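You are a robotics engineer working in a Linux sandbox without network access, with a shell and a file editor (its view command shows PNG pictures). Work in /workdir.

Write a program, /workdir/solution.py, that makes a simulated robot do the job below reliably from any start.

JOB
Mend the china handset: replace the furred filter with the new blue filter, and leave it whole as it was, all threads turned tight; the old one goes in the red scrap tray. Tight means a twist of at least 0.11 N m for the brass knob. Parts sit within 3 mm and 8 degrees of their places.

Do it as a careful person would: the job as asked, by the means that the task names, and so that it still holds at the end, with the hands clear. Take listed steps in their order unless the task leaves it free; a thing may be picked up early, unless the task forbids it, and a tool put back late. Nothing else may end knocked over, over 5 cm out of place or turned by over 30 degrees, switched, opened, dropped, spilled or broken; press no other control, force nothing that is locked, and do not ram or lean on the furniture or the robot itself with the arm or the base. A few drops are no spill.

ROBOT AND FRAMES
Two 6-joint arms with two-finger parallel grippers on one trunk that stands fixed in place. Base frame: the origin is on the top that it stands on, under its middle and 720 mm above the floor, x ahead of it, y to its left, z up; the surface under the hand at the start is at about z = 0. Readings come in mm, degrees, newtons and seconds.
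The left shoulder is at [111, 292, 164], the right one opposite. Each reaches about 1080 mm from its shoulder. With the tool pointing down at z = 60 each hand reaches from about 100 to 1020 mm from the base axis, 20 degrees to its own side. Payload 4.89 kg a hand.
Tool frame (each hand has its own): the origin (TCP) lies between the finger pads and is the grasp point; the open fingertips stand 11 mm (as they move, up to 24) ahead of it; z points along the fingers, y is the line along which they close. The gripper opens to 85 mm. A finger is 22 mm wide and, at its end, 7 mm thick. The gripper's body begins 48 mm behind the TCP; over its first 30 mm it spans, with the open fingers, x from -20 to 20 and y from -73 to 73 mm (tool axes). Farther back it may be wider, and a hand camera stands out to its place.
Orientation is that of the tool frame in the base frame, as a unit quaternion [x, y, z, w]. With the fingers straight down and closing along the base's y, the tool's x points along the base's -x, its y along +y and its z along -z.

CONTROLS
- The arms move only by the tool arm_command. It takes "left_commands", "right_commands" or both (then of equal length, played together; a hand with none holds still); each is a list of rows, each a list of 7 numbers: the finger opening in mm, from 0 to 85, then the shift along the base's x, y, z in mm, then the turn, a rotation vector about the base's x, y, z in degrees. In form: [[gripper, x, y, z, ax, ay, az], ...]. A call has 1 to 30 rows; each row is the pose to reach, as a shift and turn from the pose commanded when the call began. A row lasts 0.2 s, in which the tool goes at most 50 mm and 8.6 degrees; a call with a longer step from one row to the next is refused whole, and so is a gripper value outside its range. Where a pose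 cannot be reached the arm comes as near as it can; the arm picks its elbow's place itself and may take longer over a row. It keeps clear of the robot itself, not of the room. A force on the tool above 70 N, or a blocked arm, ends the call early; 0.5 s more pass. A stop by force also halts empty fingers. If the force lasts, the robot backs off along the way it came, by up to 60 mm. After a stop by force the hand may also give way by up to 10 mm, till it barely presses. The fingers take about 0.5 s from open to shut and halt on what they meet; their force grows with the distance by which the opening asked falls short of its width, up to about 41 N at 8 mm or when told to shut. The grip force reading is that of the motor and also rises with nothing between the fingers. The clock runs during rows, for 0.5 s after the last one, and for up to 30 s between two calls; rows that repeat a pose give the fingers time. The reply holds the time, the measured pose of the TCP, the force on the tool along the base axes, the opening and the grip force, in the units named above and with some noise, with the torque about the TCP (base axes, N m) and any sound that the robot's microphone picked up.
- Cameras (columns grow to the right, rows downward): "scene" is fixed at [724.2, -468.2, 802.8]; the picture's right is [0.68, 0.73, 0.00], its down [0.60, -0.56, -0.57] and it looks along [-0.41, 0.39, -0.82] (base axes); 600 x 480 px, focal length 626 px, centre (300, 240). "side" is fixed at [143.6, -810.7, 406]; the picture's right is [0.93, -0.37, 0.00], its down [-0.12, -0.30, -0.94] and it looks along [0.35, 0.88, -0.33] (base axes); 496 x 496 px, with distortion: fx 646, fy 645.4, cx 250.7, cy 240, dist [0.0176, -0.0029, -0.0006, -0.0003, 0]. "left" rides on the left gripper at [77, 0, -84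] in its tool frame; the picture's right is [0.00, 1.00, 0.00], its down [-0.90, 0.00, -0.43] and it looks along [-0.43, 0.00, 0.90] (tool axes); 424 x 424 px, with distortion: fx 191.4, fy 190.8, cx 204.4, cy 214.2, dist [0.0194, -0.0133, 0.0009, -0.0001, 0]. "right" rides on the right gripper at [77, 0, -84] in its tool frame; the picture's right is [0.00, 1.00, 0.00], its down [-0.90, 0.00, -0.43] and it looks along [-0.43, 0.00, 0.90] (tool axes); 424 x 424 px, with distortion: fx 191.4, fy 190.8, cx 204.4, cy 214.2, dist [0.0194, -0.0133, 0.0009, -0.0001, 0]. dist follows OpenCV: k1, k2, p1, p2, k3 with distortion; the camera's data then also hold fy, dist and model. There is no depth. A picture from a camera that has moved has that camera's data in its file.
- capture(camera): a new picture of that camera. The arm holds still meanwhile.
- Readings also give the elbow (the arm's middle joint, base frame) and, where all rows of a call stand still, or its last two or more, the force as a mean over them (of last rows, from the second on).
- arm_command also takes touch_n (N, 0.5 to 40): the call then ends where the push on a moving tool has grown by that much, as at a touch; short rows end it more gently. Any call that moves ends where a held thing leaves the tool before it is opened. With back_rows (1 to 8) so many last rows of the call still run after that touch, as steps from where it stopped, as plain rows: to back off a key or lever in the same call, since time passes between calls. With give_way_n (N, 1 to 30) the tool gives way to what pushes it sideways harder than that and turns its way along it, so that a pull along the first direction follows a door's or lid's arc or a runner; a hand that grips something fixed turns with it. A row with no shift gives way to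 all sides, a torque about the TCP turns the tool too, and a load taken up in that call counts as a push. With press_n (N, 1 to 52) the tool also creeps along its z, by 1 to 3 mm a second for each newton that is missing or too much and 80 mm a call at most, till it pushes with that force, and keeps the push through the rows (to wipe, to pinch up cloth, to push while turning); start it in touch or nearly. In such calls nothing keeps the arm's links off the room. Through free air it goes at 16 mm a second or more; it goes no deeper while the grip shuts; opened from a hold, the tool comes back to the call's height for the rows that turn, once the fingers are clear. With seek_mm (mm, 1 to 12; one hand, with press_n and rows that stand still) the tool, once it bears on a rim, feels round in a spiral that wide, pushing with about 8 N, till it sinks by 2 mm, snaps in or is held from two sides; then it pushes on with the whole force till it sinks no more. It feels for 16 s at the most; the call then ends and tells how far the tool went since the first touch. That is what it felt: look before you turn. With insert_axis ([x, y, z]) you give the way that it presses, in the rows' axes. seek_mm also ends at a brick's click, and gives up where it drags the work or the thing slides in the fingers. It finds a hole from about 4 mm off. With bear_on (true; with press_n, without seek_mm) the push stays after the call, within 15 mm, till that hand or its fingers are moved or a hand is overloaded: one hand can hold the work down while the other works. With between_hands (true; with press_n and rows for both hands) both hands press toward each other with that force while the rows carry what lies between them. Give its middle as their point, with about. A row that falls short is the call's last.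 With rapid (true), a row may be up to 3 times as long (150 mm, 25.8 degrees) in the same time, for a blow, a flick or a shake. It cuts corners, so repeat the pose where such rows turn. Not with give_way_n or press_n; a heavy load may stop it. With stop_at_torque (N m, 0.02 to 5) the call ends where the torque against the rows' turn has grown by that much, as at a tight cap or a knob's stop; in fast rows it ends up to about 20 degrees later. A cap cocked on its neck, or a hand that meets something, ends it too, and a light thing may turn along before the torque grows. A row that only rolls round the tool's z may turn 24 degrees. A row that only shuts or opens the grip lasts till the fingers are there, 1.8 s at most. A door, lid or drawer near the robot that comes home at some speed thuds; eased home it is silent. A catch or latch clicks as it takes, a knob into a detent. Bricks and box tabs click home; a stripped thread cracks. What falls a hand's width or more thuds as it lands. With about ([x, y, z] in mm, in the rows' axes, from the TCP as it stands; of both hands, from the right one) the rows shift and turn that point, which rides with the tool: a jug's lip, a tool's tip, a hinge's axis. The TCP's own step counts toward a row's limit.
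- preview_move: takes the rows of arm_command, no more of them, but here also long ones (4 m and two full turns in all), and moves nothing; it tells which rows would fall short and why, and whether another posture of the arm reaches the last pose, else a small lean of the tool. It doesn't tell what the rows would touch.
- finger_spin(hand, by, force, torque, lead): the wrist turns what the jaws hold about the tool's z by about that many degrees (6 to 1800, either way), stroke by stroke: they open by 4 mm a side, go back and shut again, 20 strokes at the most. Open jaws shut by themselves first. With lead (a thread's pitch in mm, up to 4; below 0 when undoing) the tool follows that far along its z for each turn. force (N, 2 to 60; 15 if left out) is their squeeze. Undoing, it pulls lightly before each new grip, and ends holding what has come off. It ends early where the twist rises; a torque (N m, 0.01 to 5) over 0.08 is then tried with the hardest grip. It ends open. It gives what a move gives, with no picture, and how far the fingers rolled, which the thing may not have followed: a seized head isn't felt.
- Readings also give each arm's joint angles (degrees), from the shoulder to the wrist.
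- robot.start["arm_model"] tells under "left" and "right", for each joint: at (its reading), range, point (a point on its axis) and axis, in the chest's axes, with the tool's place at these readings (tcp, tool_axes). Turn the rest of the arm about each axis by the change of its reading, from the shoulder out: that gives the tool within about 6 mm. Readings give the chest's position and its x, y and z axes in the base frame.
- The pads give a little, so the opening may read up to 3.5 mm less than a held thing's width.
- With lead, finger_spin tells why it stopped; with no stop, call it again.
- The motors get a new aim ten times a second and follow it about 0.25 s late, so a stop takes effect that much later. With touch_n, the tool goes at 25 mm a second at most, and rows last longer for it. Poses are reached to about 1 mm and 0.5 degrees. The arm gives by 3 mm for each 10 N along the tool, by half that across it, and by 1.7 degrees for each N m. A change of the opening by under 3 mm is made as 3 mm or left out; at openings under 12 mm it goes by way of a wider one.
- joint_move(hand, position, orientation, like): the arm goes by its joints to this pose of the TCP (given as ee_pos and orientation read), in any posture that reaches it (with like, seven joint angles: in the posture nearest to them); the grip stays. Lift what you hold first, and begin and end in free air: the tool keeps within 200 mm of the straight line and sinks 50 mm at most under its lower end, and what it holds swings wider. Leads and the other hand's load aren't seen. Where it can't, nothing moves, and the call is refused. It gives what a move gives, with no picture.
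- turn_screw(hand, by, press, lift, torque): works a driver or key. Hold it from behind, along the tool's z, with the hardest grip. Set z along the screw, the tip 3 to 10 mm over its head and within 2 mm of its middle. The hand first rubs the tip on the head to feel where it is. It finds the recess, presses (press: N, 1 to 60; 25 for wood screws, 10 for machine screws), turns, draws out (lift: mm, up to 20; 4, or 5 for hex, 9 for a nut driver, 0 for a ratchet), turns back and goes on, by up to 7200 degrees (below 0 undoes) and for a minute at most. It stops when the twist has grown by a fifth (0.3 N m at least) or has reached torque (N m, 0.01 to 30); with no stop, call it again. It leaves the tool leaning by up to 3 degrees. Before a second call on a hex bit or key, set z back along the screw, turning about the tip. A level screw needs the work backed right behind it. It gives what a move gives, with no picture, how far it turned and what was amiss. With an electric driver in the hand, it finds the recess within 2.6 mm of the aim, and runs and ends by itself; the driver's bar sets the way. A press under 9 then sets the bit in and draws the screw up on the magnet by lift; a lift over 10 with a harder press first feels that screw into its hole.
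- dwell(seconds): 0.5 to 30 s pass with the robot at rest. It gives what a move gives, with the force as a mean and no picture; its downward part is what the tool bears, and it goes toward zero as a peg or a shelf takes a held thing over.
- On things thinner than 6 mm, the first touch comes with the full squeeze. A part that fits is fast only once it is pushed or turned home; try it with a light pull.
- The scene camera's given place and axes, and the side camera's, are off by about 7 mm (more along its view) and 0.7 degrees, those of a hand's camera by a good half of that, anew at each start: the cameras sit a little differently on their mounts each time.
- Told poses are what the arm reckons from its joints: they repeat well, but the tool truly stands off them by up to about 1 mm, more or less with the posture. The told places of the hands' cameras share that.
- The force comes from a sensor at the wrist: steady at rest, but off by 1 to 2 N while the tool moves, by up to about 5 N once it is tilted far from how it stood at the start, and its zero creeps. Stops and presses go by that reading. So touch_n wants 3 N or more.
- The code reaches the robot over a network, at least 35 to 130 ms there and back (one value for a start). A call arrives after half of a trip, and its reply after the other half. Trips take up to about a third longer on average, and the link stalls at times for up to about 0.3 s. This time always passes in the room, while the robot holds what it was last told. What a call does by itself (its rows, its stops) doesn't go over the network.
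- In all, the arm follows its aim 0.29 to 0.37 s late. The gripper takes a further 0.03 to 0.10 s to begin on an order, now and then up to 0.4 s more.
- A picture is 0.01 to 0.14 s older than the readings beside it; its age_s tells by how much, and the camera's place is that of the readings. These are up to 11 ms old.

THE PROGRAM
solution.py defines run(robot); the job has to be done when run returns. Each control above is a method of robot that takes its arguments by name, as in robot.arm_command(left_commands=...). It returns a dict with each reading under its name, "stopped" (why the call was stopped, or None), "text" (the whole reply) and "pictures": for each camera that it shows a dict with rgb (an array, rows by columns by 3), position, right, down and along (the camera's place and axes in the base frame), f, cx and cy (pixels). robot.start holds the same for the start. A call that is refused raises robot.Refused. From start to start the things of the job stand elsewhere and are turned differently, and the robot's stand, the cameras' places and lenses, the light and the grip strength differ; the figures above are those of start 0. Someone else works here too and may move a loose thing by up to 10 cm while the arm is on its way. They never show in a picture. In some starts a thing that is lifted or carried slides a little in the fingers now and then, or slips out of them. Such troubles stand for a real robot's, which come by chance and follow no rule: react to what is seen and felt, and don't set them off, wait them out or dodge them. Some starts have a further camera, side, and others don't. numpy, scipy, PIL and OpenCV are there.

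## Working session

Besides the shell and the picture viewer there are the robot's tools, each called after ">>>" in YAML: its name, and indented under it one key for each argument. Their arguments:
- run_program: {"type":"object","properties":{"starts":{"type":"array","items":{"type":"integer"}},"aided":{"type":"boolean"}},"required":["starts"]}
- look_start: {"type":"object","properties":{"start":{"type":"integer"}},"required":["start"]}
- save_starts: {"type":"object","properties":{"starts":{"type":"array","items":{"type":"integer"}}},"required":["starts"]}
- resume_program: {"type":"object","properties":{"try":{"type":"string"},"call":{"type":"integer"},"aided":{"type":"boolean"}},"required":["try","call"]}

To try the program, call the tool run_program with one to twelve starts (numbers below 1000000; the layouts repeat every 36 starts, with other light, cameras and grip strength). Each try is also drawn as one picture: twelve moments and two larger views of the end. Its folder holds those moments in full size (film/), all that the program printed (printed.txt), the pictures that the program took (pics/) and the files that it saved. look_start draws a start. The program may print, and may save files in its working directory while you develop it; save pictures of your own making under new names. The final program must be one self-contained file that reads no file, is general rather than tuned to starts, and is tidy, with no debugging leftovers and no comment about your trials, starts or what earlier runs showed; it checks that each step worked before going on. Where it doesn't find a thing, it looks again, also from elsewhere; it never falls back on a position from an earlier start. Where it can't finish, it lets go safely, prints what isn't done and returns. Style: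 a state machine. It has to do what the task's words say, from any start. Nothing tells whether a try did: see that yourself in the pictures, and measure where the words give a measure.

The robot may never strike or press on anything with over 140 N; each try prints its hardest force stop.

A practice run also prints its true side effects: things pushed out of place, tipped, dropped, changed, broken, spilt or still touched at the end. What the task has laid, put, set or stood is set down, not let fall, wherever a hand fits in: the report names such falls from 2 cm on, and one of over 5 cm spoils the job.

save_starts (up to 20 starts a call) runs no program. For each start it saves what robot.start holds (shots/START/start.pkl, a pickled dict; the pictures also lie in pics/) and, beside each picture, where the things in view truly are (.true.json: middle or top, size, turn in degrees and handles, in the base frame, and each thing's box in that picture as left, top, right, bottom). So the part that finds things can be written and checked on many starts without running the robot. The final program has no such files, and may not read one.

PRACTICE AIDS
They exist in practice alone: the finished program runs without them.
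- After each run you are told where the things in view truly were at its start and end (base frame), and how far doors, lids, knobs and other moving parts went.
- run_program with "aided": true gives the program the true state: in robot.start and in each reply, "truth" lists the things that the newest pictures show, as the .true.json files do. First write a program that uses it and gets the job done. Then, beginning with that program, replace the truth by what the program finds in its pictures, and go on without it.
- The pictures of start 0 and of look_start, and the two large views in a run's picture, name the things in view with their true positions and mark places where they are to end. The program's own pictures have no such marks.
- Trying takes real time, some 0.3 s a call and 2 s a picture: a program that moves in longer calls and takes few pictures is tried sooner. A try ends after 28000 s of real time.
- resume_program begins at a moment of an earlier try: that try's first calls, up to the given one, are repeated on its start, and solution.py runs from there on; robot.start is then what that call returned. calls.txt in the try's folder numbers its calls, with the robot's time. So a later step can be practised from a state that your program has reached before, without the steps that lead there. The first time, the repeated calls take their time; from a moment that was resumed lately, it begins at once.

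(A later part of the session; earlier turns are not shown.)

```bash
cd /workdir && ls -la . src dev && cat src/a_head.py && cat src/b_vision.py
```

```text
.:
total 56
drwxr-xr-x  9 agent agent  4096 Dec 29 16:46 .
drwxr-xr-x 22 root  root   4096 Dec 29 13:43 ..
drwxr-xr-x  2 agent agent  4096 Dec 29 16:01 __pycache__
drwxr-xr-x  2 agent agent  4096 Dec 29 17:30 dev
-rw-r--r--  1 agent agent  1033 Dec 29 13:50 ov.py
drwxr-xr-x  2 agent agent  4096 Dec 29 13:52 pics
drwxr-xr-x 26 agent agent  4096 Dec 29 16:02 runs
drwxr-xr-x 38 agent agent  4096 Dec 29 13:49 shots
-rw-r--r--  1 agent agent 13752 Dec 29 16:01 solution.py
drwxr-xr-x  2 agent agent  4096 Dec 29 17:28 src
drwxr-xr-x  3 agent agent  4096 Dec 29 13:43 start0

dev:
total 200
drwxr-xr-x 2 agent agent  4096 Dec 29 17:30 .
drwxr-xr-x 9 agent agent  4096 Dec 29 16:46 ..
-rw-r--r-- 1 agent agent  3141 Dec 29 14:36 base.py
-rw-r--r-- 1 agent agent    89 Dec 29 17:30 build.sh
-rw-r--r-- 1 agent agent   679 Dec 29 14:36 cam.py
-rw-r--r-- 1 agent agent   176 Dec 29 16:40 data.py
-rw-r--r-- 1 agent agent   953 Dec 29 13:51 e1.py
-rw-r--r-- 1 agent agent  1619 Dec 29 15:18 e10.py
-rw-r--r-- 1 agent agent   384 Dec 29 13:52 e2.py
-rw-r--r-- 1 agent agent   288 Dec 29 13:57 e3.py
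-rw-r--r-- 1 agent agent  1008 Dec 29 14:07 e4.py
-rw-r--r-- 1 agent agent   936 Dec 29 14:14 e5.py
-rw-r--r-- 1 agent agent   879 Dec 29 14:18 e6.py
-rw-r--r-- 1 agent agent   204 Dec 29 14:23 e7.py
-rw-r--r-- 1 agent agent   814 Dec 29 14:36 e8.py
-rw-r--r-- 1 agent agent   846 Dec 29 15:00 e9.py
-rw-r--r-- 1 agent agent  3484 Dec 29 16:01 g_motion.py
-rw-r--r-- 1 agent agent 10268 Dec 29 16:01 gather.py
-rw-r--r-- 1 agent agent   738 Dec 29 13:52 mont.py
-rw-r--r-- 1 agent agent 46929 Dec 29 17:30 sol.py
-rw-r--r-- 1 agent agent  2006 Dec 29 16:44 stats.py
-rw-r--r-- 1 agent agent   597 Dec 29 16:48 t1.py
-rw-r--r-- 1 agent agent  1174 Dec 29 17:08 t10.py
-rw-r--r-- 1 agent agent   728 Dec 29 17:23 t11.py
-rw-r--r-- 1 agent agent  1415 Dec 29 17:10 t12.py
-rw-r--r-- 1 agent agent   782 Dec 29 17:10 t13.py
-rw-r--r-- 1 agent agent  1701 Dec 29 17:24 t14.py
-rw-r--r-- 1 agent agent  1518 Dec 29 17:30 t15.py
-rw-r--r-- 1 agent agent   931 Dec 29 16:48 t2.py
-rw-r--r-- 1 agent agent   673 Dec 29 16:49 t3.py
-rw-r--r-- 1 agent agent  1438 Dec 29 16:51 t4.py
-rw-r--r-- 1 agent agent  1810 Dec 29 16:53 t5.py
-rw-r--r-- 1 agent agent   957 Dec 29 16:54 t6.py
-rw-r--r-- 1 agent agent  1625 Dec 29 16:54 t7.py
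-rw-r--r-- 1 agent agent  1065 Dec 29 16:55 t8.py
-rw-r--r-- 1 agent agent   803 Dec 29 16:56 t9.py
-rw-r--r-- 1 agent agent   420 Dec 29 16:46 vt.py

src:
total 60
drwxr-xr-x 2 agent agent  4096 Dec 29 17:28 .
drwxr-xr-x 9 agent agent  4096 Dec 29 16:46 ..
-rw-r--r-- 1 agent agent  3935 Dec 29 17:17 a_head.py
-rw-r--r-- 1 agent agent 11307 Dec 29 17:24 b_vision.py
-rw-r--r-- 1 agent agent 12482 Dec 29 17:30 c_motion.py
-rw-r--r-- 1 agent agent 19205 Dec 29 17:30 d_job.py
"""Replaces the furred filter of the china handset.

The left hand strips and rebuilds the stack on the handset's stud. The right
hand steadies the handle while the knob is turned, and scraps the old filter.
Lengths are in mm and angles in degrees, in the base frame.
"""
import math
from collections import Counter
from contextlib import suppress
from dataclasses import dataclass

import cv2
import numpy as np
from scipy import ndimage
from scipy.optimize import least_squares
from scipy.spatial.transform import Rotation

UP = np.array([0., 0., 1.])


@dataclass(frozen=True)
class Part:
    """A round part of the stack on the handset's stud."""
    name: str
    colour: str
    radius: float
    height: float
    seat: float           # height of its underside in the whole handset
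    grip: float = 1.2     # how far above its underside the fingertips hold it
    period: float = 0.    # the turn after which the markings on its face repeat
    jets: tuple = ()      # radii of the rings of jets on its face

    def seated(self, head):
        return at(head, self.seat + self.height)


FLANGE = Part('head of the handset', 'grey', 32.5, 0, 26)
OLD = Part('furred filter', 'speckled', 22, 9, 26)
NEW = Part('blue filter', 'blue', 22, 9, 26, period=1)
SWIRL = Part('green swirl disc', 'green', 23.5, 9, 35, period=45)
NOZZLE = Part('black nozzle disc', 'black', 25, 9, 44, period=180, jets=(11.76, 16.04, 20.22))
ROSE = Part('spray rose', 'white', 29, 31, 26, grip=10, period=180, jets=(12.71, 17.37, 21.87))
KNOB = Part('brass knob', 'brass', 10, 14.5, 57, grip=4)
MENDED = [FLANGE, NEW, SWIRL, NOZZLE, ROSE, KNOB]

STUD_RADIUS, STUD_SHOULDER = 3, 63.5    # the stud's tip is bevelled above its shoulder
THREAD_LENGTH, THREAD_PITCH = 6, 1
TIGHT_TWIST = 0.15                      # N m, with a margin over the 0.11 asked for
HANDLE_LENGTH, HANDLE_RADIUS = 165, 13.5
TRAY_HALF, TRAY_RIM, TRAY_WALL, TRAY_FLOOR = np.array([70., 60.]), 16, 3, 4
FREE_AHEAD = 160                        # the shelf and the leaflet stand farther beyond the head
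TRAVEL_HEIGHT = 105                     # the TCP's, at which the fingers clear all on the table


class Trouble(Exception):
    """A step has not worked, so the job takes stock before it goes on."""


# ---------------------------------------------------------------- geometry

def sine(angle):
    return math.sin(math.radians(angle))


def heading(angle):
    return np.array([sine(angle + 90), sine(angle), 0.])


def bearing(vector):
    return math.degrees(math.atan2(vector[1], vector[0]))


def wrap(angle, period=360):
    return (angle + period / 2) % period - period / 2


def at(point, z):
    return np.array([point[0], point[1], z], float)


def apart(a, b):
    """Distance across the table; either side may hold many points."""
    return np.linalg.norm(np.asarray(a)[..., :2] - np.asarray(b)[..., :2], axis=-1)


def from_segment(points, a, b):
    """Distance across the table from the line between a and b."""
    line = (b - a)[:2]
    share = np.clip((points[..., :2] - a[:2]) @ line / max(line @ line, 1e-9), 0, 1)
    return apart(points, a[:2] + share[..., None] * line)


def ramp(value, zero, one):
    return np.clip((value - zero) / (one - zero), 0, 1)


def grid(half, step):
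    """Level offsets [row, column] = (x, y, 0) that fill a square."""
    line = np.arange(-round(half / step), round(half / step) + 1) * step
    return np.stack(np.meshgrid(line, line, [0.], indexing='ij'), -1)[:, :, 0]


@dataclass
class Tray:
    centre: np.ndarray
    yaw: float

    def outside(self, points):
        """Signed distance from the outer face of the wall, below 0 inside."""
        corner = 8
        axes = np.array([heading(self.yaw), heading(self.yaw + 90)])[:, :2]
        over = np.abs((points[..., :2] - self.centre[:2]) @ axes.T) - TRAY_HALF + corner
        return np.linalg.norm(np.maximum(over, 0), axis=-1) + np.minimum(over.max(-1), 0) - corner


# ---------------------------------------------------------------- seeing

@dataclass
class Sighting:
    top: np.ndarray       # middle of the upper face
    score: float
    tilt: float = 0.
    spin: float = 0.      # turn of the markings about the upright
    level: bool = False   # it lies flat, as high as it was expected to


def smooth(image, sigma):
    return cv2.GaussianBlur(image, (0, 0), sigma)


def face_pattern(part, points, spin):
    """The markings of a part's face at points around its middle, from 0 to 1."""
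    r = apart(points, [0, 0])
    angle = np.arctan2(points[..., 1], points[..., 0]) - math.radians(spin)

    def from_spoke(turned, count):
        return r * np.abs(wrap(turned, 2 * np.pi / count))

    if part is NEW:
        return ramp(r, 6.4, 5.7) + ramp(r, 18.35, 19.05)
    if part is SWIRL:
        sweep = 0.0556 * r
        across = from_spoke(angle + sweep, 8) / np.hypot(1, sweep)
        return 1 - ramp(across, 1.3, 0.6) * ramp(np.abs(r - 13.9), 5.85, 5.15)
    jets = sum(ramp(np.hypot(r - ring, from_spoke(angle, count)), 1.5, 0.8)
               for ring, count in zip(part.jets, (10, 16, 22)))
    return jets if part is NOZZLE else 1 - jets


class View:
    """A hand camera's picture; mount is the camera's offset and turn from its told place."""

    def __init__(self, picture, mount):
        self.picture = picture
        self.remount(mount)
        self.rgb = picture['rgb'].astype(float)
        red, green, blue = np.moveaxis(np.log(smooth(self.rgb, 0.6) + 6), -1, 0)
        warmth, greenness = red - blue, green - (red + blue) / 2
        light = (red + green + blue) / 3
        light -= np.percentile(light[:len(light) // 2], 60)
        grey = ramp(warmth, 0.4, 0.15) * ramp(greenness, 0.4, 0.2) * ramp(warmth, -0.5, -0.2)
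        speckle = ndimage.median_filter(np.abs(light - smooth(light, 2)), 5)
        tan = smooth(warmth - 2 * np.abs(greenness - 0.05), 1.5)
        mottled = ramp(speckle, 0.012, 0.035) * ramp(tan, 0.08, 0.18) * ramp(tan, 0.75, 0.55)
        self.colours = {
            'grey': grey,
            'white': grey * ramp(light, -0.9, -0.5),
            'black': grey * ramp(light, -0.5, -0.9),
            'speckled': ramp(smooth(mottled, 5), 0.55, 0.75),
            'blue': ramp(warmth, -0.05, -0.5),
            'green': ramp(greenness, 0.2, 0.45) * ramp(warmth, 0.7, 0.4),
            'red': ramp(greenness, -0.1, -0.35),
            'brass': ramp(greenness, 0.07, 0.2) * ramp(warmth, 0.45, 0.8),
        }

    def remount(self, mount):
        told = np.array([self.picture[axis] for axis in ('right', 'down', 'along')])
        self.position = np.array(self.picture['position']) + mount[:3] @ told
        self.axes = Rotation.from_rotvec(mount[3:], degrees=True).as_matrix() @ told

    def pixels(self, points):
        x, y, depth = np.moveaxis((points - self.position) @ self.axes.T, -1, 0)
        x, y = x / np.maximum(depth, 1), y / np.maximum(depth, 1)
        k1, k2, p1, p2, k3 = self.picture.get('dist', (0,) * 5)
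        r2 = np.minimum(x * x + y * y, 3)
        gain = 1 + r2 * (k1 + r2 * (k2 + r2 * k3))
        u = x * gain + 2 * p1 * x * y + p2 * (r2 + 2 * x * x)
        v = y * gain + 2 * p2 * x * y + p1 * (r2 + 2 * y * y)
        return np.array([self.picture['cy'] + v * self.picture.get('fy', self.picture['f']),
                         self.picture['cx'] + u * self.picture['f']])

    def sample(self, image, points):
        return ndimage.map_coordinates(image, self.pixels(points), order=1)

    def slide(self, point, z):
        """The point at height z on the same line of sight."""
        ray = point - self.position
        return self.position + ray * (z - self.position[2]) / ray[2]

    def blur(self, point):
        """How far the picture smears an edge at this point."""
        return 0.9 * np.linalg.norm(point - self.position) / self.picture['f']

    def peaks(self, colour, near, reach, shape, least, step):
        """Places, best first, where a colour fills a shape and not its surround."""
        points = near + grid(reach + len(shape) * step / 2, step)
        surround = ndimage.binary_dilation(shape, iterations=round(7 / step)) & ~shape
        kernel = shape / shape.sum() - surround / surround.sum()
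        score = cv2.filter2D(self.sample(self.colours[colour], points), -1, kernel)
        found = (score > least) & (score == ndimage.maximum_filter(score, round(24 / step)))
        found &= apart(points, near) <= reach
        return sorted(map(Sighting, points[found], score[found]), key=lambda s: -s.score)

    def blobs(self, part, near, reach):
        """Rough places of what has the part's colour and size, with its top as high as near."""
        r = apart(grid(part.radius + 9, 1.5), [0, 0])
        shape = (r < 6) | (np.abs(r - 20.5) < 2) if part is NEW else r < part.radius
        return self.peaks(part.colour, near, reach, shape, 0.2, 1.5)

    def face(self, part, guess):
        """Fits the place, height, spin and tilt of a face's markings near a guess."""
        step, search = 0.7, 7
        flat, wide = grid(part.radius, step), grid(part.radius + search, step)
        r = apart(flat, [0, 0])
        marked = (r < part.radius - {NEW: 1.5, ROSE: 4}.get(part, 2)) & (r > (4.5 if part is NEW else 7))
        if part is NEW:
            image = (self.rgb[..., 2] - self.rgb[..., 0]) / (smooth(self.rgb[..., 2], 5) + 10)
        else:
            image = np.log(self.rgb.mean(-1) + 20)
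        brass = ndimage.maximum_filter(self.colours['brass'], 5)

        def detail(patch, mask):
            fine = (patch - smooth(patch * mask, 3 / step) / (smooth(mask * 1., 3 / step) + 1e-6)) * mask
            return fine / (np.linalg.norm(fine) + 1e-9)

        def pattern(spin, mask):
            return detail(smooth(face_pattern(part, flat, spin), self.blur(guess) / step), mask)

        templates = {spin: np.float32(pattern(spin, marked)) for spin in range(0, part.period, 2)}
        trials = []
        for rise in range(-16, 17, 4):
            points = self.slide(guess, guess[2] + rise) + wide
            window = np.float32(detail(self.sample(image, points), self.sample(brass, points) < 0.3))
            for spin, template in templates.items():
                _, score, _, (column, row) = cv2.minMaxLoc(cv2.matchTemplate(window, template, cv2.TM_CCORR))
                trials.append((score, spin, *(points[row, column] - flat[0, 0])))
        _, spin, *start = max(trials)
        clear = marked & (self.sample(brass, start + flat) < 0.3)

        def misfit(pose):
            lean = Rotation.from_rotvec([*pose[4:], 0], degrees=True).as_matrix()
            seen = self.sample(image, start + pose[:3] + flat @ lean.T)
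            return (detail(seen, clear) - pattern(spin + pose[3], clear))[marked]

        fit = least_squares(misfit, np.zeros(6), x_scale=[1, 1, 1, 3, 3, 3], max_nfev=20, ftol=1e-4)
        score = (1 - fit.cost) * (clear.sum() > marked.sum() / 2)
        return Sighting(start + fit.x[:3], score, math.hypot(*fit.x[4:]), spin + fit.x[3])

    def outline(self, colour, points, outside, start):
        """Moves a shape, given by its signed distance, onto a patch of colour."""
        seen = self.sample(self.colours[colour], points)
        blur = self.blur(points.mean(0))

        def misfit(pose):
            return seen - 0.5 + 0.5 * np.tanh(outside(pose) / blur)

        pose = least_squares(misfit, start, max_nfev=20, ftol=1e-4).x
        filled = outside(pose) < 0
        return pose, seen[filled].mean() - seen[~filled].mean() if filled.any() else 0.

    def cylinder(self, colour, guess, radius, length):
        """Fits the outline of an upright cylinder near a guess of its top."""
        foot = self.slide(guess - length * UP, guess[2]) - guess
        points = guess + grid(radius + length + 6, 0.5)
        points = points[np.abs(from_segment(points, guess, guess + foot) - radius) < 6]

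        def outside(change):
            top = guess + at(change, 0)
            return from_segment(points, top, top + foot) - radius - change[2]

        change, score = self.outline(colour, points, outside, [0., 0., 0.])
        return Sighting(guess + at(change, 0), score * (abs(change[2]) < 1.5 + 0.15 * radius))

    def measure(self, part, guess):
        """A part's sighting near a guess of its top, or None."""
        if part.period:
            seen = self.face(part, guess)
        else:
            seen = self.cylinder(part.colour, guess, part.radius, part.height)
            seen = self.cylinder(part.colour, seen.top, part.radius, part.height)
        return seen if seen.score > 0.5 else None

    def find(self, part, near, reach):
        """The sighting of a part at rest within reach of where its top should be, or None."""
        for blob in self.blobs(part, near, reach)[:3]:
            seen = self.measure(part, blob.top)
            if seen:
                seen.level = abs(seen.top[2] - near[2]) < 3 and seen.tilt < 6
                if seen.level:
                    seen.top = self.slide(seen.top, near[2])
                return seen
        return None

    def tray(self, colour, near, reach):
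        near, flat = at(near, TRAY_RIM), grid(102, 3)
        found = [(peak.score, [*peak.top[:2], yaw]) for yaw in range(0, 180, 6) for peak in
                 self.peaks(colour, near, reach, Tray(np.zeros(2), yaw).outside(flat) < 0, 0.4, 3)]
        if not found:
            return None
        start = max(found)[1]
        points = at(start, TRAY_RIM) + grid(102, 1)
        points = points[np.abs(Tray(np.array(start), start[2]).outside(points)) < 8]
        pose, score = self.outline(colour, points, lambda p: Tray(p, p[2]).outside(points), start)
        return Tray(at(pose, TRAY_FLOOR), pose[2]) if score > 0.4 else None

    def handle(self, head):
        """Bearing of the china handle from the head, or None."""
        angles = np.arange(-180, 180, 0.25)
        along = np.array([heading(angle) for angle in angles])
        across = np.cross(UP, along)
        lines = at(head, HANDLE_RADIUS) + np.linspace(85, 145, 13)[:, None, None] * along

        def white(*offsets):
            return np.mean([self.sample(self.colours['white'], lines + offset * across)
                            for offset in offsets], (0, 1))

        score = white(*range(-12, 13, 3)) - np.maximum(white(16, 19, 22), white(-16, -19, -22))
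        score = ndimage.gaussian_filter1d(score, 4, mode='wrap')
        return angles[score.argmax()] if score.max() > 0.3 else None


def fit_mount(views, tops, height):
    """The camera's offset and turn that bring its sightings of one point together."""
    seen = [view.axes @ (top - view.position) for view, top in zip(views, tops)]

    def misfit(guess):
        errors = [guess[:3] / 5, guess[3:6] / 0.4]
        for view, ray in zip(views, seen):
            view.remount(guess[:6])
            due = view.axes @ (at(guess[6:], height) - view.position)
            errors += [(due[:2] - ray[:2] * due[2] / ray[2]) / 0.2, [(due[2] - ray[2]) / (ray[2] / 200) ** 3]]
        return np.concatenate(errors)

    fit = least_squares(misfit, [0.] * 6 + list(tops[0][:2]))
    if np.abs(fit.fun[6:]).max() > 4:
        raise Trouble('the views of the rose do not agree')
    return fit.x[:6], at(fit.x[6:], 0)
```

```bash
cd /workdir && cat src/c_motion.py
```

```text
# ---------------------------------------------------------------- moving

DOWN = Rotation.from_quat([0, 1, 0, 0])
WRIST = 262               # from the TCP back to the wrist
WRIST_CIRCLE = 262        # the wrist cannot come nearer to its arm's base
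FINGER_HALF_WIDTH = 11


def attitude(yaw=0., lean=0., toward=None):
    """The tool's yaw and lean as one vector; the wrist leans toward a bearing, or else along the yaw."""
    return np.array([yaw, *lean * heading((yaw if toward is None else toward) + 90)[:2]])


def rotation(att):
    lean = Rotation.from_rotvec([*att[1:], 0], degrees=True)
    return lean * Rotation.from_euler('z', att[0], degrees=True) * DOWN


def tool_axis(att):
    return rotation(att).apply(UP)


def tips_ahead(opening):
    """How far the fingertips stand ahead of the TCP; their links swing them out as they shut."""
    return math.sqrt(57.5 ** 2 - (opening / 2 - 5.5) ** 2) - 33


class Arm:
    """One arm, with the pose that it was last told, its camera and what it carries."""

    def __init__(self, robot, side, tray, rest):
        self.robot, self.side, self.tray, self.rest = robot, side, tray, np.array(rest, float)
        self.base = at(robot.start['arm_model'][side]['point'][0], 0)
        self.mount = np.zeros(6)
        self.load, self.grip, self.hold = None, Grip(), np.zeros(3)
        self.read(robot.start)
        self.settle()
        self.opening = 85.

    def read(self, reply):
        self.pos, quaternion, self.width, self.squeeze, torque, self.joints = (
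            np.array(reply[f'{self.side}_{name}']) for name in
            ('ee_pos', 'orientation', 'gripper_width', 'grasp_force', 'torque', 'joint angles'))
        self.rot, self.twist = Rotation.from_quat(quaternion), torque[2]
        self.stopped = reply.get('stopped')

    def settle(self):
        """Takes the measured pose as the told one, as the robot does after a stop."""
        lean = Rotation.align_vectors([-self.rot.apply(UP)], [UP])[0]
        yaw = (lean.inv() * self.rot * DOWN.inv()).as_rotvec(degrees=True)[2]
        wound = (self.joints[6] - self.joints[0]) * np.sign(self.base[1])
        self.aim = self.pos.copy()
        self.att = np.array([wound + wrap(yaw - wound), *lean.as_rotvec(degrees=True)[:2]])

    def look(self):
        return View(self.robot.capture(camera=self.side)['pictures'][self.side], self.mount)

    def grips(self, radius):
        return self.squeeze > 10 and abs(self.width - 2 * radius + 2) < 5

    def row(self, pos, att):
        turn = (rotation(att) * rotation(self.att).inv()).as_rotvec(degrees=True)
        return [float(value) for value in (self.opening, *(pos - self.aim), *turn)]

    def can_reach(self, att, *points):
        rows = [self.row(point, att) for point in points]
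        return 'fall short' not in self.robot.preview_move(**{self.side + '_commands': rows})['text']

    def blend(self, att, count):
        """Attitudes in even steps from the present one to att, if there is one."""
        return np.linspace(self.att, self.att if att is None else att, count + 1)[1:]

    def move(self, *points, att=None, step=45., pause=1, **guards):
        """Goes through points, turning on the way; tells whether it got to the last."""
        path, pos, now = [], self.aim, self.att
        for point, then in zip(points, self.blend(att, len(points))):
            count = math.ceil(max(1, np.linalg.norm(point - pos) / step, np.linalg.norm(then - now) / 7.5))
            path += zip(np.linspace(pos, point, count + 1)[1:], np.linspace(now, then, count + 1)[1:])
            pos, now = point, then
        for first in range(0, len(path), 20):
            rows = [self.row(*pose) for pose in path[first:first + 20]]
            pos, now = path[first + len(rows) - 1]
            self.read(self.robot.arm_command(**{self.side + '_commands': rows + rows[-1:] * pause}, **guards))
            arrived = not self.stopped and np.linalg.norm(self.pos - pos) < 3
            if arrived:
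                self.aim, self.att = pos + 0.2 * (self.pos - pos), now
            else:
                self.settle()
            if self.load and not self.grips(self.load.radius):
                raise Trouble(f'the {self.load.name} has slipped out of the fingers')
            if not arrived:
                return False
        return True

    def go(self, *points, **how):
        if not self.move(*points, **how):
            raise Trouble(f'the {self.side} hand did not get through: {self.stopped or "out of reach"}')

    def fingers(self, opening):
        self.opening = opening
        self.move(self.aim, pause=2)

    def rise(self, z=TRAVEL_HEIGHT):
        if self.aim[2] < z - 2:
            self.go(at(self.aim, z))

    def travel(self, point, att, opening=85.):
        """Takes the empty hand over everything to a point at or above the travel height."""
        self.rise()
        self.opening = opening
        self.go(point, att=att)

    def withdraw(self):
        if np.linalg.norm(self.aim - self.rest) > 5:
            self.travel(self.rest, attitude())

    def spin(self, **how):
        """Turns a screwed part stroke by stroke, and tells how far."""
        reply = self.robot.finger_spin(hand=self.side, **how)
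        self.read(reply)
        self.settle()
        self.opening = 0. if self.squeeze > 10 else min(85., self.width)
        return abs(reply.get('fingers rolled') or 0)

    def take(self, part, foot):
        """Notes that the fingers hold a part, with the middle of its underside at foot."""
        self.load, self.hold = part, rotation(self.att).inv().apply(foot - self.pos)

    @property
    def foot(self):
        return self.aim + rotation(self.att).apply(self.hold)

    def bring(self, *feet, att=None, **how):
        """Moves so that the underside of the load goes through these points."""
        holds = [rotation(then).apply(self.hold) for then in self.blend(att, len(feet))]
        return self.move(*np.subtract(feet, holds), att=att, **how)


# ---------------------------------------------------------------- planning

@dataclass(frozen=True)
class Grip:
    yaw: float = 0.
    lean: float = 0.      # about the line along which the fingers close
    offset: float = 0.    # of the fingers from the part's middle, along the yaw
    gap: float = 6.5      # between each open finger and the part

    @property
    def att(self):
        return attitude(self.yaw, self.lean)

    def tcp(self, part, top):
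        """Where the tool stands for this grip on a part, with its lowest corner just off the ground."""
        tips = top + self.offset * heading(self.yaw)
        tips[2] += part.grip - part.height + FINGER_HALF_WIDTH * sine(self.lean)
        return tips - tool_axis(self.att) * tips_ahead(2 * part.radius)

    def fingers(self, part, place, height):
        """Points under as much of the open fingers as stands below a height."""
        along = np.linspace(-FINGER_HALF_WIDTH, FINGER_HALF_WIDTH + height * sine(self.lean), 8) + self.offset
        across = part.radius + self.gap + np.linspace(0, 7.5 + 0.55 * max(0, height - 18), 5)
        across = np.concatenate([across, -across])
        return place + along[:, None, None] * heading(self.yaw) + across[:, None] * heading(self.yaw + 90)


class Bench:
    """What is known of the things on the table, and the room that they leave."""

    def __init__(self):
        self.head, self.bearing = np.array([250., 40., 0.]), None
        self.far = 350        # the x that no wrist may pass
        self.stack = [FLANGE, OLD, SWIRL, NOZZLE, ROSE, KNOB]
        self.askew = None     # a part of the stack that has to come off again
        self.spins = {}       # how the parts were turned against the handle
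        self.loose = {}       # the top of each part that lies about
        self.trays = {}

    @property
    def marker(self):
        """The uppermost part that shows well where the head is."""
        return [part for part in self.stack if part not in (OLD, KNOB)][-1]

    @property
    def scrapped(self):
        return OLD in self.loose and self.trays['red'].outside(self.loose[OLD]) < -20

    def floor(self, point):
        return TRAY_FLOOR if any(tray.outside(point) < 0 for tray in self.trays.values()) else 0

    def resting(self, part, point):
        return at(point, self.floor(point) + part.height)

    def may_lie(self, part, point):
        """Whether a place is in the working area and is not where another part is known to be."""
        beside_leaflet = point[1] < self.head[1] - 90
        others = [(top, other.radius) for other, top in self.loose.items() if other is not part]
        if part not in self.stack:
            others.append((self.head, FLANGE.radius))
        return (60 < point[0] < self.far + (0 if beside_leaflet else 130)
                and all(apart(point, top) > radius + part.radius / 2 for top, radius in others))

    def viewpoint(self, arm, point):
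        """The nearest place where the upright hand may stand."""
        beside_base = math.sqrt(max(0, (WRIST_CIRCLE + 5) ** 2 - (point[1] - arm.base[1]) ** 2))
        return np.array([max(min(point[0], self.far), arm.base[0] + beside_base, 180), *point[1:]])

    def allows(self, arm, place, grip):
        """Whether the arm can stand so, with its wrist clear of the shelf and not wound up."""
        wrist = place + grip.offset * heading(grip.yaw) - WRIST * tool_axis(grip.att)
        out = apart(wrist, arm.base)
        if out < WRIST_CIRCLE or wrist[0] > self.far + 10:
            return False
        shoulder_turn = math.degrees(math.asin(134 / out)) * np.sign(arm.base[1])
        return abs(grip.yaw - bearing(wrist - arm.base) - shoulder_turn) < 165

    def distance(self, part, shape):
        """From all but the part to a shape, which gives its points below a height."""
        handle_end = self.head + HANDLE_LENGTH * heading(self.bearing)
        gaps = [apart(shape(KNOB.seat), self.head) - FLANGE.radius,
                from_segment(shape(2 * HANDLE_RADIUS), self.head, handle_end) - HANDLE_RADIUS]
        gaps += [np.abs(tray.outside(shape(TRAY_RIM - TRAY_FLOOR)) + TRAY_WALL / 2) - TRAY_WALL / 2
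                 for tray in self.trays.values()]
        gaps += [apart(shape(max(top[2], part.height)), top) - other.radius
                 for other, top in self.loose.items() if other is not part]
        return min(map(np.min, gaps))

    def room(self, part, place, grip):
        return min(grip.gap, self.distance(part, lambda height: grip.fingers(part, place, height)))

    def grips(self, arm, part, failed):
        """A grip on a loose part for each yaw, best first: roomy, upright, central and unlike the failed."""
        top = self.loose[part]

        def merit(grip):
            room = self.room(part, top, grip)
            unheld = (FINGER_HALF_WIDTH + grip.offset) * sine(grip.lean)
            return (2 * min(room, 3.5) + 0.2 * room - 0.5 * unheld - 0.05 * grip.lean - 0.15 * abs(grip.offset)
                    - 0.005 * abs(grip.yaw) - 4 * sum(abs(grip.yaw - other.yaw) < 20 for other in failed))

        best = []
        for yaw in range(-175, 180, 5):
            choices = []
            for offset in np.array([0, -0.22, 0.22, -0.45, 0.45, -0.64, 0.64]) * min(part.radius, 22):
                leans = (lean for lean in range(0, 33, 4) if self.allows(arm, top, Grip(yaw, lean, offset)))
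                lean = next(leans, None)
                if lean is not None:
                    choices += [Grip(yaw, lean, offset, gap) for gap in (6.5, 3.5, 2)]
            best += sorted(choices, key=merit)[-1:]
        return sorted(best, key=merit, reverse=True)

    def free_spot(self, arm, part, grip, shunned=()):
        """The nearest place beside the head to set a part down with this grip and grip it squarely again."""
        spots = self.head + grid(240, 10).reshape(-1, 3)
        spots = spots[(apart(spots, self.head) > 85) & (spots[:, 1] > self.head[1] - 25) & (spots[:, 0] > 190)]
        for spot in spots[np.argsort(apart(spots, self.head), kind='stable')]:
            if (not self.floor(spot) and all(apart(spot, other) > 50 for other in shunned)
                    and self.distance(part, lambda _: spot) > part.radius + 16
                    and all(self.allows(arm, spot, way) and self.room(part, spot, way) >= way.gap
                            for way in (grip, Grip()))):
                return spot
        raise Trouble(f'there is no room to set the {part.name} down')
```

```bash
cd /workdir && cat src/d_job.py
```

```text
# ---------------------------------------------------------------- handling

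# From where to look for a thing: the TCP's shift from it, the TCP's height, and the range to search.
VIEWPOINTS = (((60, 0), 200, 150), ((40, 100), 240, 250), ((40, -100), 240, 250),
              ((-20, 200), 320, 450), ((-20, -200), 320, 450))
# Where to feel for the stud round the place at which it was seen.
PROBES = [radius * heading(angle) for radius, step in ((0, 360), (1.2, 60), (2.3, 30))
          for angle in range(0, 360, step)]


class Hands:
    """Looking for things and handling them; each skill raises Trouble unless it has worked."""

    def __init__(self, robot):
        self.left = Arm(robot, 'left', tray='white', rest=(350, 420, 300))
        self.right = Arm(robot, 'right', tray='red', rest=(340, -340, 300))
        self.bench = Bench()
        self.steadying = False    # the right hand is at the handle
        self.astray = {}          # parts that have left a hand, with that hand and the place

    def view_from(self, arm, point):
        if not self.steadying:
            (self.right if arm is self.left else self.left).withdraw()
        arm.travel(self.bench.viewpoint(arm, point), attitude())
        return arm.look()

    def views_around(self, arm, near):
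        for shift, height, reach in VIEWPOINTS:
            yield self.view_from(arm, at(near[:2] + shift, height)), reach

    def sight(self, arm, part, top, reach=15):
        return self.view_from(arm, at(top, TRAVEL_HEIGHT)).find(part, top, reach)

    def search(self, arm, part, near):
        """Looks for a part ever farther from where it was, and checks each match from close by."""
        bench = self.bench
        for view, reach in self.views_around(arm, near):
            for blob in [blob for blob in view.blobs(part, near, reach) if bench.may_lie(part, blob.top)][:2]:
                top = blob.top if part in bench.stack else bench.resting(part, blob.top)
                seen = self.sight(arm, part, view.slide(blob.top, top[2]), 25)
                if seen:
                    return seen
        raise Trouble(f'the {part.name} was not found')

    def find_tray(self, arm):
        """Finds the tray on the arm's side, and measures it from right above."""
        known = self.bench.trays.get(arm.tray)
        near = known.centre if known else at((self.bench.head + arm.rest) / 2, 0)
        for view, reach in self.views_around(arm, near):
            tray = view.tray(arm.tray, near, reach)
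            if tray and apart(tray.centre, view.position) > 40:
                tray = next(self.views_around(arm, tray.centre))[0].tray(arm.tray, tray.centre, 40)
            if tray:
                self.bench.trays[arm.tray] = tray
                return tray
        raise Trouble(f'the {arm.tray} tray was not found')

    def find_head(self, arm):
        marker = self.bench.marker
        top = marker.seated(self.bench.head)
        seen = self.sight(arm, marker, top) or self.search(arm, marker, top)
        self.bench.head = at(seen.top, 0)
        return seen

    def watch_head(self):
        """Checks on the handset from where the left hand stands, and gives the picture."""
        bench, view = self.bench, self.left.look()
        seen = view.find(bench.marker, bench.marker.seated(bench.head), 15)
        if not seen:
            raise Trouble('the handset is not where it was')
        bench.head = at(seen.top, 0)
        if not self.steadying:
            handle = view.handle(bench.head)
            bench.bearing = bench.bearing if handle is None else handle
        if bench.bearing is None:
            raise Trouble('the handle was not found')
        return view

    def calibrate(self, arm):
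        """Finds how a hand's camera sits on its mount, from four views of the rose."""
        views, tops = [], []
        self.find_head(arm)
        top = ROSE.seated(self.bench.head)
        for yaw, shift, height in ((0, 60, 220), (-90, 20, 105), (0, 0, 105), (90, 20, 105)):
            arm.travel(at(top + shift * heading(yaw), height), attitude(yaw))
            views.append(arm.look())
            seen = views[-1].find(ROSE, top, 30)
            if not seen:
                raise Trouble('the rose was lost from view')
            tops.append(seen.top)
        arm.mount, self.bench.head = fit_mount(views, tops, top[2])

    def grasp(self, arm, part, top, grip=Grip()):
        """Comes down on a part from above and shuts the fingers; tells whether they have it."""
        tcp = grip.tcp(part, top)
        arm.grip, arm.opening = grip, 2 * (part.radius + grip.gap)
        arm.go(tcp + (part.height + 8) * UP, att=grip.att)
        arm.move(tcp, step=8, touch_n=6)
        if arm.pos[2] < tcp[2] + 2:
            arm.fingers(0)
        if arm.grips(part.radius):
            return True
        arm.fingers(2 * (part.radius + grip.gap))
        arm.rise()
        return False

    def take_off(self, arm):
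        """Grips the uppermost disc on the stud."""
        bench, part = self.bench, self.bench.stack[-1]
        seen = self.find_head(arm)
        bench.spins.setdefault(part, seen.spin - bench.bearing)
        top = seen.top if part is bench.askew else part.seated(bench.head)
        if not self.grasp(arm, part, top):
            raise Trouble(f'the fingers have missed the {part.name}')
        arm.take(bench.stack.pop(), top - part.height * UP)

    def pick_up(self, arm, part):
        """Grips a loose part; tells whether squarely enough to fit it."""
        bench, failed = self.bench, []
        for _ in range(6):
            top = bench.loose[part]
            arm.travel(bench.viewpoint(arm, at(top, TRAVEL_HEIGHT)), attitude())
            reachable = (grip for grip in bench.grips(arm, part, failed)[:20] if arm.can_reach(
                grip.att, at(grip.tcp(part, top), TRAVEL_HEIGHT), grip.tcp(part, top)))
            grip = next(reachable, None)
            if not grip:
                raise Trouble(f'the {part.name} is out of reach')
            near = top - 55 * tool_axis(grip.att) + grip.offset * heading(grip.yaw)
            arm.travel(at(near, TRAVEL_HEIGHT), grip.att, 2 * (part.radius + 10))
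            arm.move(near, step=20)
            seen = arm.look().find(part, bench.resting(part, top), 20)
            if not seen:
                bench.loose[part] = self.search(arm, part, bench.resting(part, top)).top
                self.find_tray(arm)
            elif apart(seen.top, top) > grip.gap / 2:
                bench.loose[part] = seen.top
            elif self.grasp(arm, part, seen.top, grip):
                arm.take(part, seen.top - part.height * UP)
                del bench.loose[part]
                return seen.level and not grip.lean and not grip.offset
            else:
                failed.append(grip)
        raise Trouble(f'the {part.name} could not be picked up')

    def carry(self, arm, place, att):
        """Takes the load over to a place, no higher than what lies below it needs."""
        def above(point):
            return at(point, 42 + 32 * ramp(apart(point, self.bench.head), 135, 95))

        way = np.linspace(arm.foot, place, 2 + int(apart(arm.foot, place) / 35))
        if not (arm.bring(above(way[0]), step=10) and arm.bring(*map(above, way[1:]), att=att)):
            raise Trouble(f'the {arm.load.name} did not get through: {arm.stopped or "out of reach"}')

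    def lower(self, arm, place, att):
        """Carries the load to a place and lowers it to a touch; tells whether that is on the ground."""
        ground = self.bench.floor(place) + arm.load.radius * sine(np.hypot(*att[1:]))
        self.carry(arm, place, att)
        if arm.bring(at(place, ground + 8), step=5, touch_n=6):
            arm.bring(at(place, -6), step=2.5, touch_n=4)
        return arm.foot[2] < ground + 5

    def let_go(self, arm):
        self.astray[arm.load] = arm, arm.foot
        opening, arm.load = 2 * (arm.load.radius + Grip.gap), None
        arm.fingers(opening)

    def park(self, arm):
        """Sets the load down on the table; on another spot if it meets something at the first."""
        grip = Grip(arm.grip.yaw if arm.grip.lean else 0, arm.grip.lean, arm.grip.offset)
        spot = self.bench.free_spot(arm, arm.load, grip)
        if not self.lower(arm, spot, grip.att):
            self.lower(arm, self.bench.free_spot(arm, arm.load, grip, [spot]), grip.att)
        self.let_go(arm)

    def take_stock(self):
        """Finds out where the parts that have left the hands have come to rest."""
        bench = self.bench
        for part, (arm, near) in list(self.astray.items()):
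            seen = apart(near, bench.head) < 50 and self.sight(arm, part, part.seated(bench.head), 8)
            if seen:
                bench.stack.append(part)
                bench.askew = bench.askew if seen.level else part
            else:
                top = bench.resting(part, near)
                bench.loose[part] = (self.sight(arm, part, top) or self.search(arm, part, top)).top
            del self.astray[part]

    def aim_at_stud(self):
        """Measures the load and the stud in one picture; gives the stud's place and the attitude to fit with."""
        bench, arm, part = self.bench, self.left, self.left.load
        view = self.watch_head()
        held = view.measure(part, arm.foot + part.height * UP)
        if not held or held.tilt > 5 or (part is KNOB and apart(held.top, arm.foot) > 2):
            raise Trouble(f'the {part.name} has shifted in the fingers')
        arm.take(part, held.top - part.height * UP)
        stud = view.cylinder('brass', at(bench.head, STUD_SHOULDER), STUD_RADIUS, 6)
        if part in (NEW, SWIRL, NOZZLE) and stud.score > 0.6 and apart(stud.top, bench.head) < 2:
            bench.head = at((stud.top + bench.head) / 2, 0)
        turn = wrap(bench.spins[part] + bench.bearing - held.spin, part.period) if part in bench.spins else 0
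        return bench.head, attitude(turn)

    def slip_on(self, stud, att):
        """Lowers the load over the stud, feeling round for its hole wherever it lands on the tip."""
        arm, part = self.left, self.left.load
        home, play = (part.seat + THREAD_LENGTH, 1.5) if part is KNOB else (part.seat, 3)
        for probe in PROBES:
            arm.bring(at(stud + probe, arm.foot[2]), att=att, step=15)
            arm.bring(at(stud + probe, home - 3), step=1.5 if part is KNOB else 3, touch_n=5)
            if arm.foot[2] < home + play:
                return
            arm.bring(arm.foot + 6 * UP)
        raise Trouble(f'the {part.name} does not go over the stud')

    def steady_handle(self):
        """The right hand takes the handle, leaning away from the left one, whose camera watches."""
        bench, arm = self.bench, self.right
        self.watch_head()
        head, along = bench.head, bench.bearing
        for outward in (0, 8, 15, 22):
            att = attitude(wrap(along + 180), 15, along) + attitude(0, outward, along + 90)
            axis = tool_axis(att)
            lowest = rotation(att).apply([[x, y, 0] for x in (-11, 11) for y in (-26, 26)])[:, 2].min()
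            past_middle = min(6, (HANDLE_RADIUS + lowest - 1) / -axis[2])
            tcp = at(head + 132 * heading(along), HANDLE_RADIUS)
            tcp += axis * (past_middle - tips_ahead(2 * HANDLE_RADIUS))
            if arm.can_reach(att, tcp - 80 * axis, tcp + 8 * axis):
                break
        else:
            raise Trouble('the handle is out of reach')
        self.steadying = True
        arm.travel(tcp - 80 * axis, att, 38)
        self.watch_head()
        if apart(bench.head, head) > 4:
            raise Trouble('the handset has been moved')
        arm.go(tcp, step=20, touch_n=8)
        arm.fingers(0)
        if not arm.grips(HANDLE_RADIUS):
            raise Trouble('the fingers have missed the handle')

    def release_handle(self):
        arm = self.right
        if self.steadying:
            arm.fingers(40)
            arm.move(arm.aim - max(0, TRAVEL_HEIGHT - arm.aim[2]) * tool_axis(arm.att))
            self.steadying = False

    def grasp_knob(self):
        self.find_head(self.left)
        self.steady_handle()
        self.watch_head()
        if not self.grasp(self.left, KNOB, KNOB.seated(self.bench.head)):
            raise Trouble('the fingers have missed the knob')

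    def knob_resists(self):
        """Turns the knob on in small steps; tells whether it bears the twist that counts as tight."""
        arm, twists = self.left, [0]
        arm.opening = 34
        arm.go(Grip().tcp(KNOB, KNOB.seated(arm.aim)), att=attitude(30), pause=4)
        zero = arm.twist
        arm.fingers(0)
        while arm.grips(KNOB.radius) and len(twists) < 20 and min(twists[-2:]) < TIGHT_TWIST:
            arm.move(arm.aim, att=arm.att - attitude(4), pause=3)
            twists.append(arm.twist - zero)
        arm.fingers(34)
        return min(twists[-2:]) >= TIGHT_TWIST

    def free_hands(self):
        """Sets down what is still held, and opens the fingers."""
        for arm in (self.left, self.right):
            if arm.load and arm.grips(arm.load.radius):
                self.park(arm)
            elif arm.load:
                self.let_go(arm)
        if self.left.squeeze > 10:
            self.left.fingers(min(85., self.left.width + 2 * Grip.gap))
        self.left.rise()
        self.release_handle()
        self.right.rise()


# ---------------------------------------------------------------- the job

class Job(Hands):
    """The states of the job; after each, what is known of the bench decides on the next."""

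    def __init__(self, robot):
        super().__init__(robot)
        self.surveyed = self.tight = self.inspected = False
        self.turned = 0       # how far the knob has been run down its thread

    def next_state(self):
        bench, stack = self.bench, self.bench.stack
        if not self.surveyed:
            return self.survey
        if stack != MENDED[:len(stack)] or stack[-1] is bench.askew:
            return {KNOB: self.unscrew, OLD: self.scrap}.get(stack[-1], self.strip)
        if not bench.scrapped:
            return self.scrap
        if stack != MENDED:
            return self.fit
        if not self.tight:
            return self.tighten
        return None if self.inspected else self.inspect

    def survey(self):
        bench = self.bench
        for arm in (self.left, self.right):
            arm.rise(340)
            arm.withdraw()
        bench.head = at(self.search(self.left, ROSE, ROSE.seated(bench.head)).top, 0)
        bench.far = bench.head[0] + FREE_AHEAD
        for arm in (self.right, self.left):
            self.calibrate(arm)
            self.find_tray(arm)
        bench.loose[NEW] = self.search(self.left, NEW, bench.resting(NEW, bench.trays['white'].centre)).top
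        self.find_head(self.left)
        self.watch_head()
        self.surveyed = True

    def unscrew(self):
        arm = self.left
        self.grasp_knob()
        for _ in range(6):
            arm.spin(by=-1800, force=30, lead=-THREAD_PITCH)
            if arm.stopped:
                break
        if not (arm.stopped and arm.grips(KNOB.radius) and arm.move(arm.aim + 6 * UP, step=3, touch_n=8)):
            raise Trouble('the knob has not come off')
        tips = arm.pos + tool_axis(arm.att) * tips_ahead(2 * KNOB.radius)
        arm.take(self.bench.stack.pop(), tips - KNOB.grip * UP)
        self.park(arm)
        self.release_handle()
        self.take_stock()

    def strip(self):
        self.take_off(self.left)
        self.park(self.left)
        self.take_stock()

    def scrap(self):
        arm = self.right
        centre = self.find_tray(arm).centre
        if OLD in self.bench.stack:
            self.take_off(arm)
        else:
            self.pick_up(arm, OLD)
        outward = bearing(centre - arm.base)
        lacking = max(0, WRIST_CIRCLE + 5 - apart(centre, arm.base))
        shift = min(lacking, 20)
        lean = math.degrees(math.asin((lacking - shift) / WRIST))
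        if not self.lower(arm, centre + shift * heading(outward), attitude(outward if lacking else 0, lean)):
            raise Trouble('something is in the way in the scrap tray')
        self.let_go(arm)
        self.take_stock()
        self.find_tray(arm)

    def fit(self):
        bench, arm = self.bench, self.left
        part, bench.askew = MENDED[len(bench.stack)], None
        self.right.withdraw()
        if not self.pick_up(arm, part):
            self.park(arm)
            return self.take_stock()
        self.carry(arm, bench.head + [20 if part is KNOB else 35, 0, 0], attitude())
        if part is KNOB:
            self.steady_handle()
        self.slip_on(*self.aim_at_stud())
        if part is KNOB:
            bench.stack.append(KNOB)
            arm.load, self.turned, self.tight = None, 0, False
        else:
            self.let_go(arm)
            self.take_stock()

    def tighten(self):
        arm = self.left
        if not arm.grips(KNOB.radius):
            self.grasp_knob()
        for _ in range(8):
            self.turned += arm.spin(by=720, force=25, lead=THREAD_PITCH, torque=0.2)
            if arm.stopped and self.knob_resists():
                self.tight = self.turned > 360 * (THREAD_LENGTH / THREAD_PITCH - 1)
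                break
            arm.go(Grip().tcp(KNOB, KNOB.seated(arm.aim)))
        if not self.tight:
            self.bench.askew = KNOB
            raise Trouble('the knob has not run home on its thread')

    def inspect(self):
        self.free_hands()
        self.find_head(self.left)
        self.astray[self.bench.stack.pop()] = self.left, self.bench.head
        self.astray[OLD] = self.right, self.bench.loose.pop(OLD)
        self.take_stock()
        self.find_tray(self.right)
        self.right.withdraw()
        self.inspected = self.bench.stack == MENDED and self.bench.scrapped

    def recover(self):
        self.free_hands()
        if self.surveyed:
            if KNOB in self.bench.stack:
                self.astray[self.bench.stack.pop()] = self.left, self.bench.head
            self.take_stock()
            self.find_head(self.left)
            self.watch_head()

    def not_done(self):
        steps = {'scrapping the furred filter': self.bench.scrapped,
                 **{f'fitting the {part.name}': part in self.bench.stack for part in MENDED},
                 'tightening the knob': self.tight, 'the last check': self.inspected}
        return [step for step, done in steps.items() if not done]


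def run(robot):
    job, tries = Job(robot), Counter()
    state = job.next_state()
    while state:
        stage = state.__name__, len(job.bench.stack)
        tries[stage] += 1
        if tries[stage] > 6:
            with suppress(Trouble, robot.Refused):
                job.free_hands()
            print('Not done:', ', '.join(job.not_done()))
            return
        try:
            state()
            state = job.next_state()
        except (Trouble, robot.Refused) as trouble:
            print(f'{state.__name__}: {trouble}')
            state = job.recover
    print('The handset is mended, and the furred filter lies in the scrap tray.')
```

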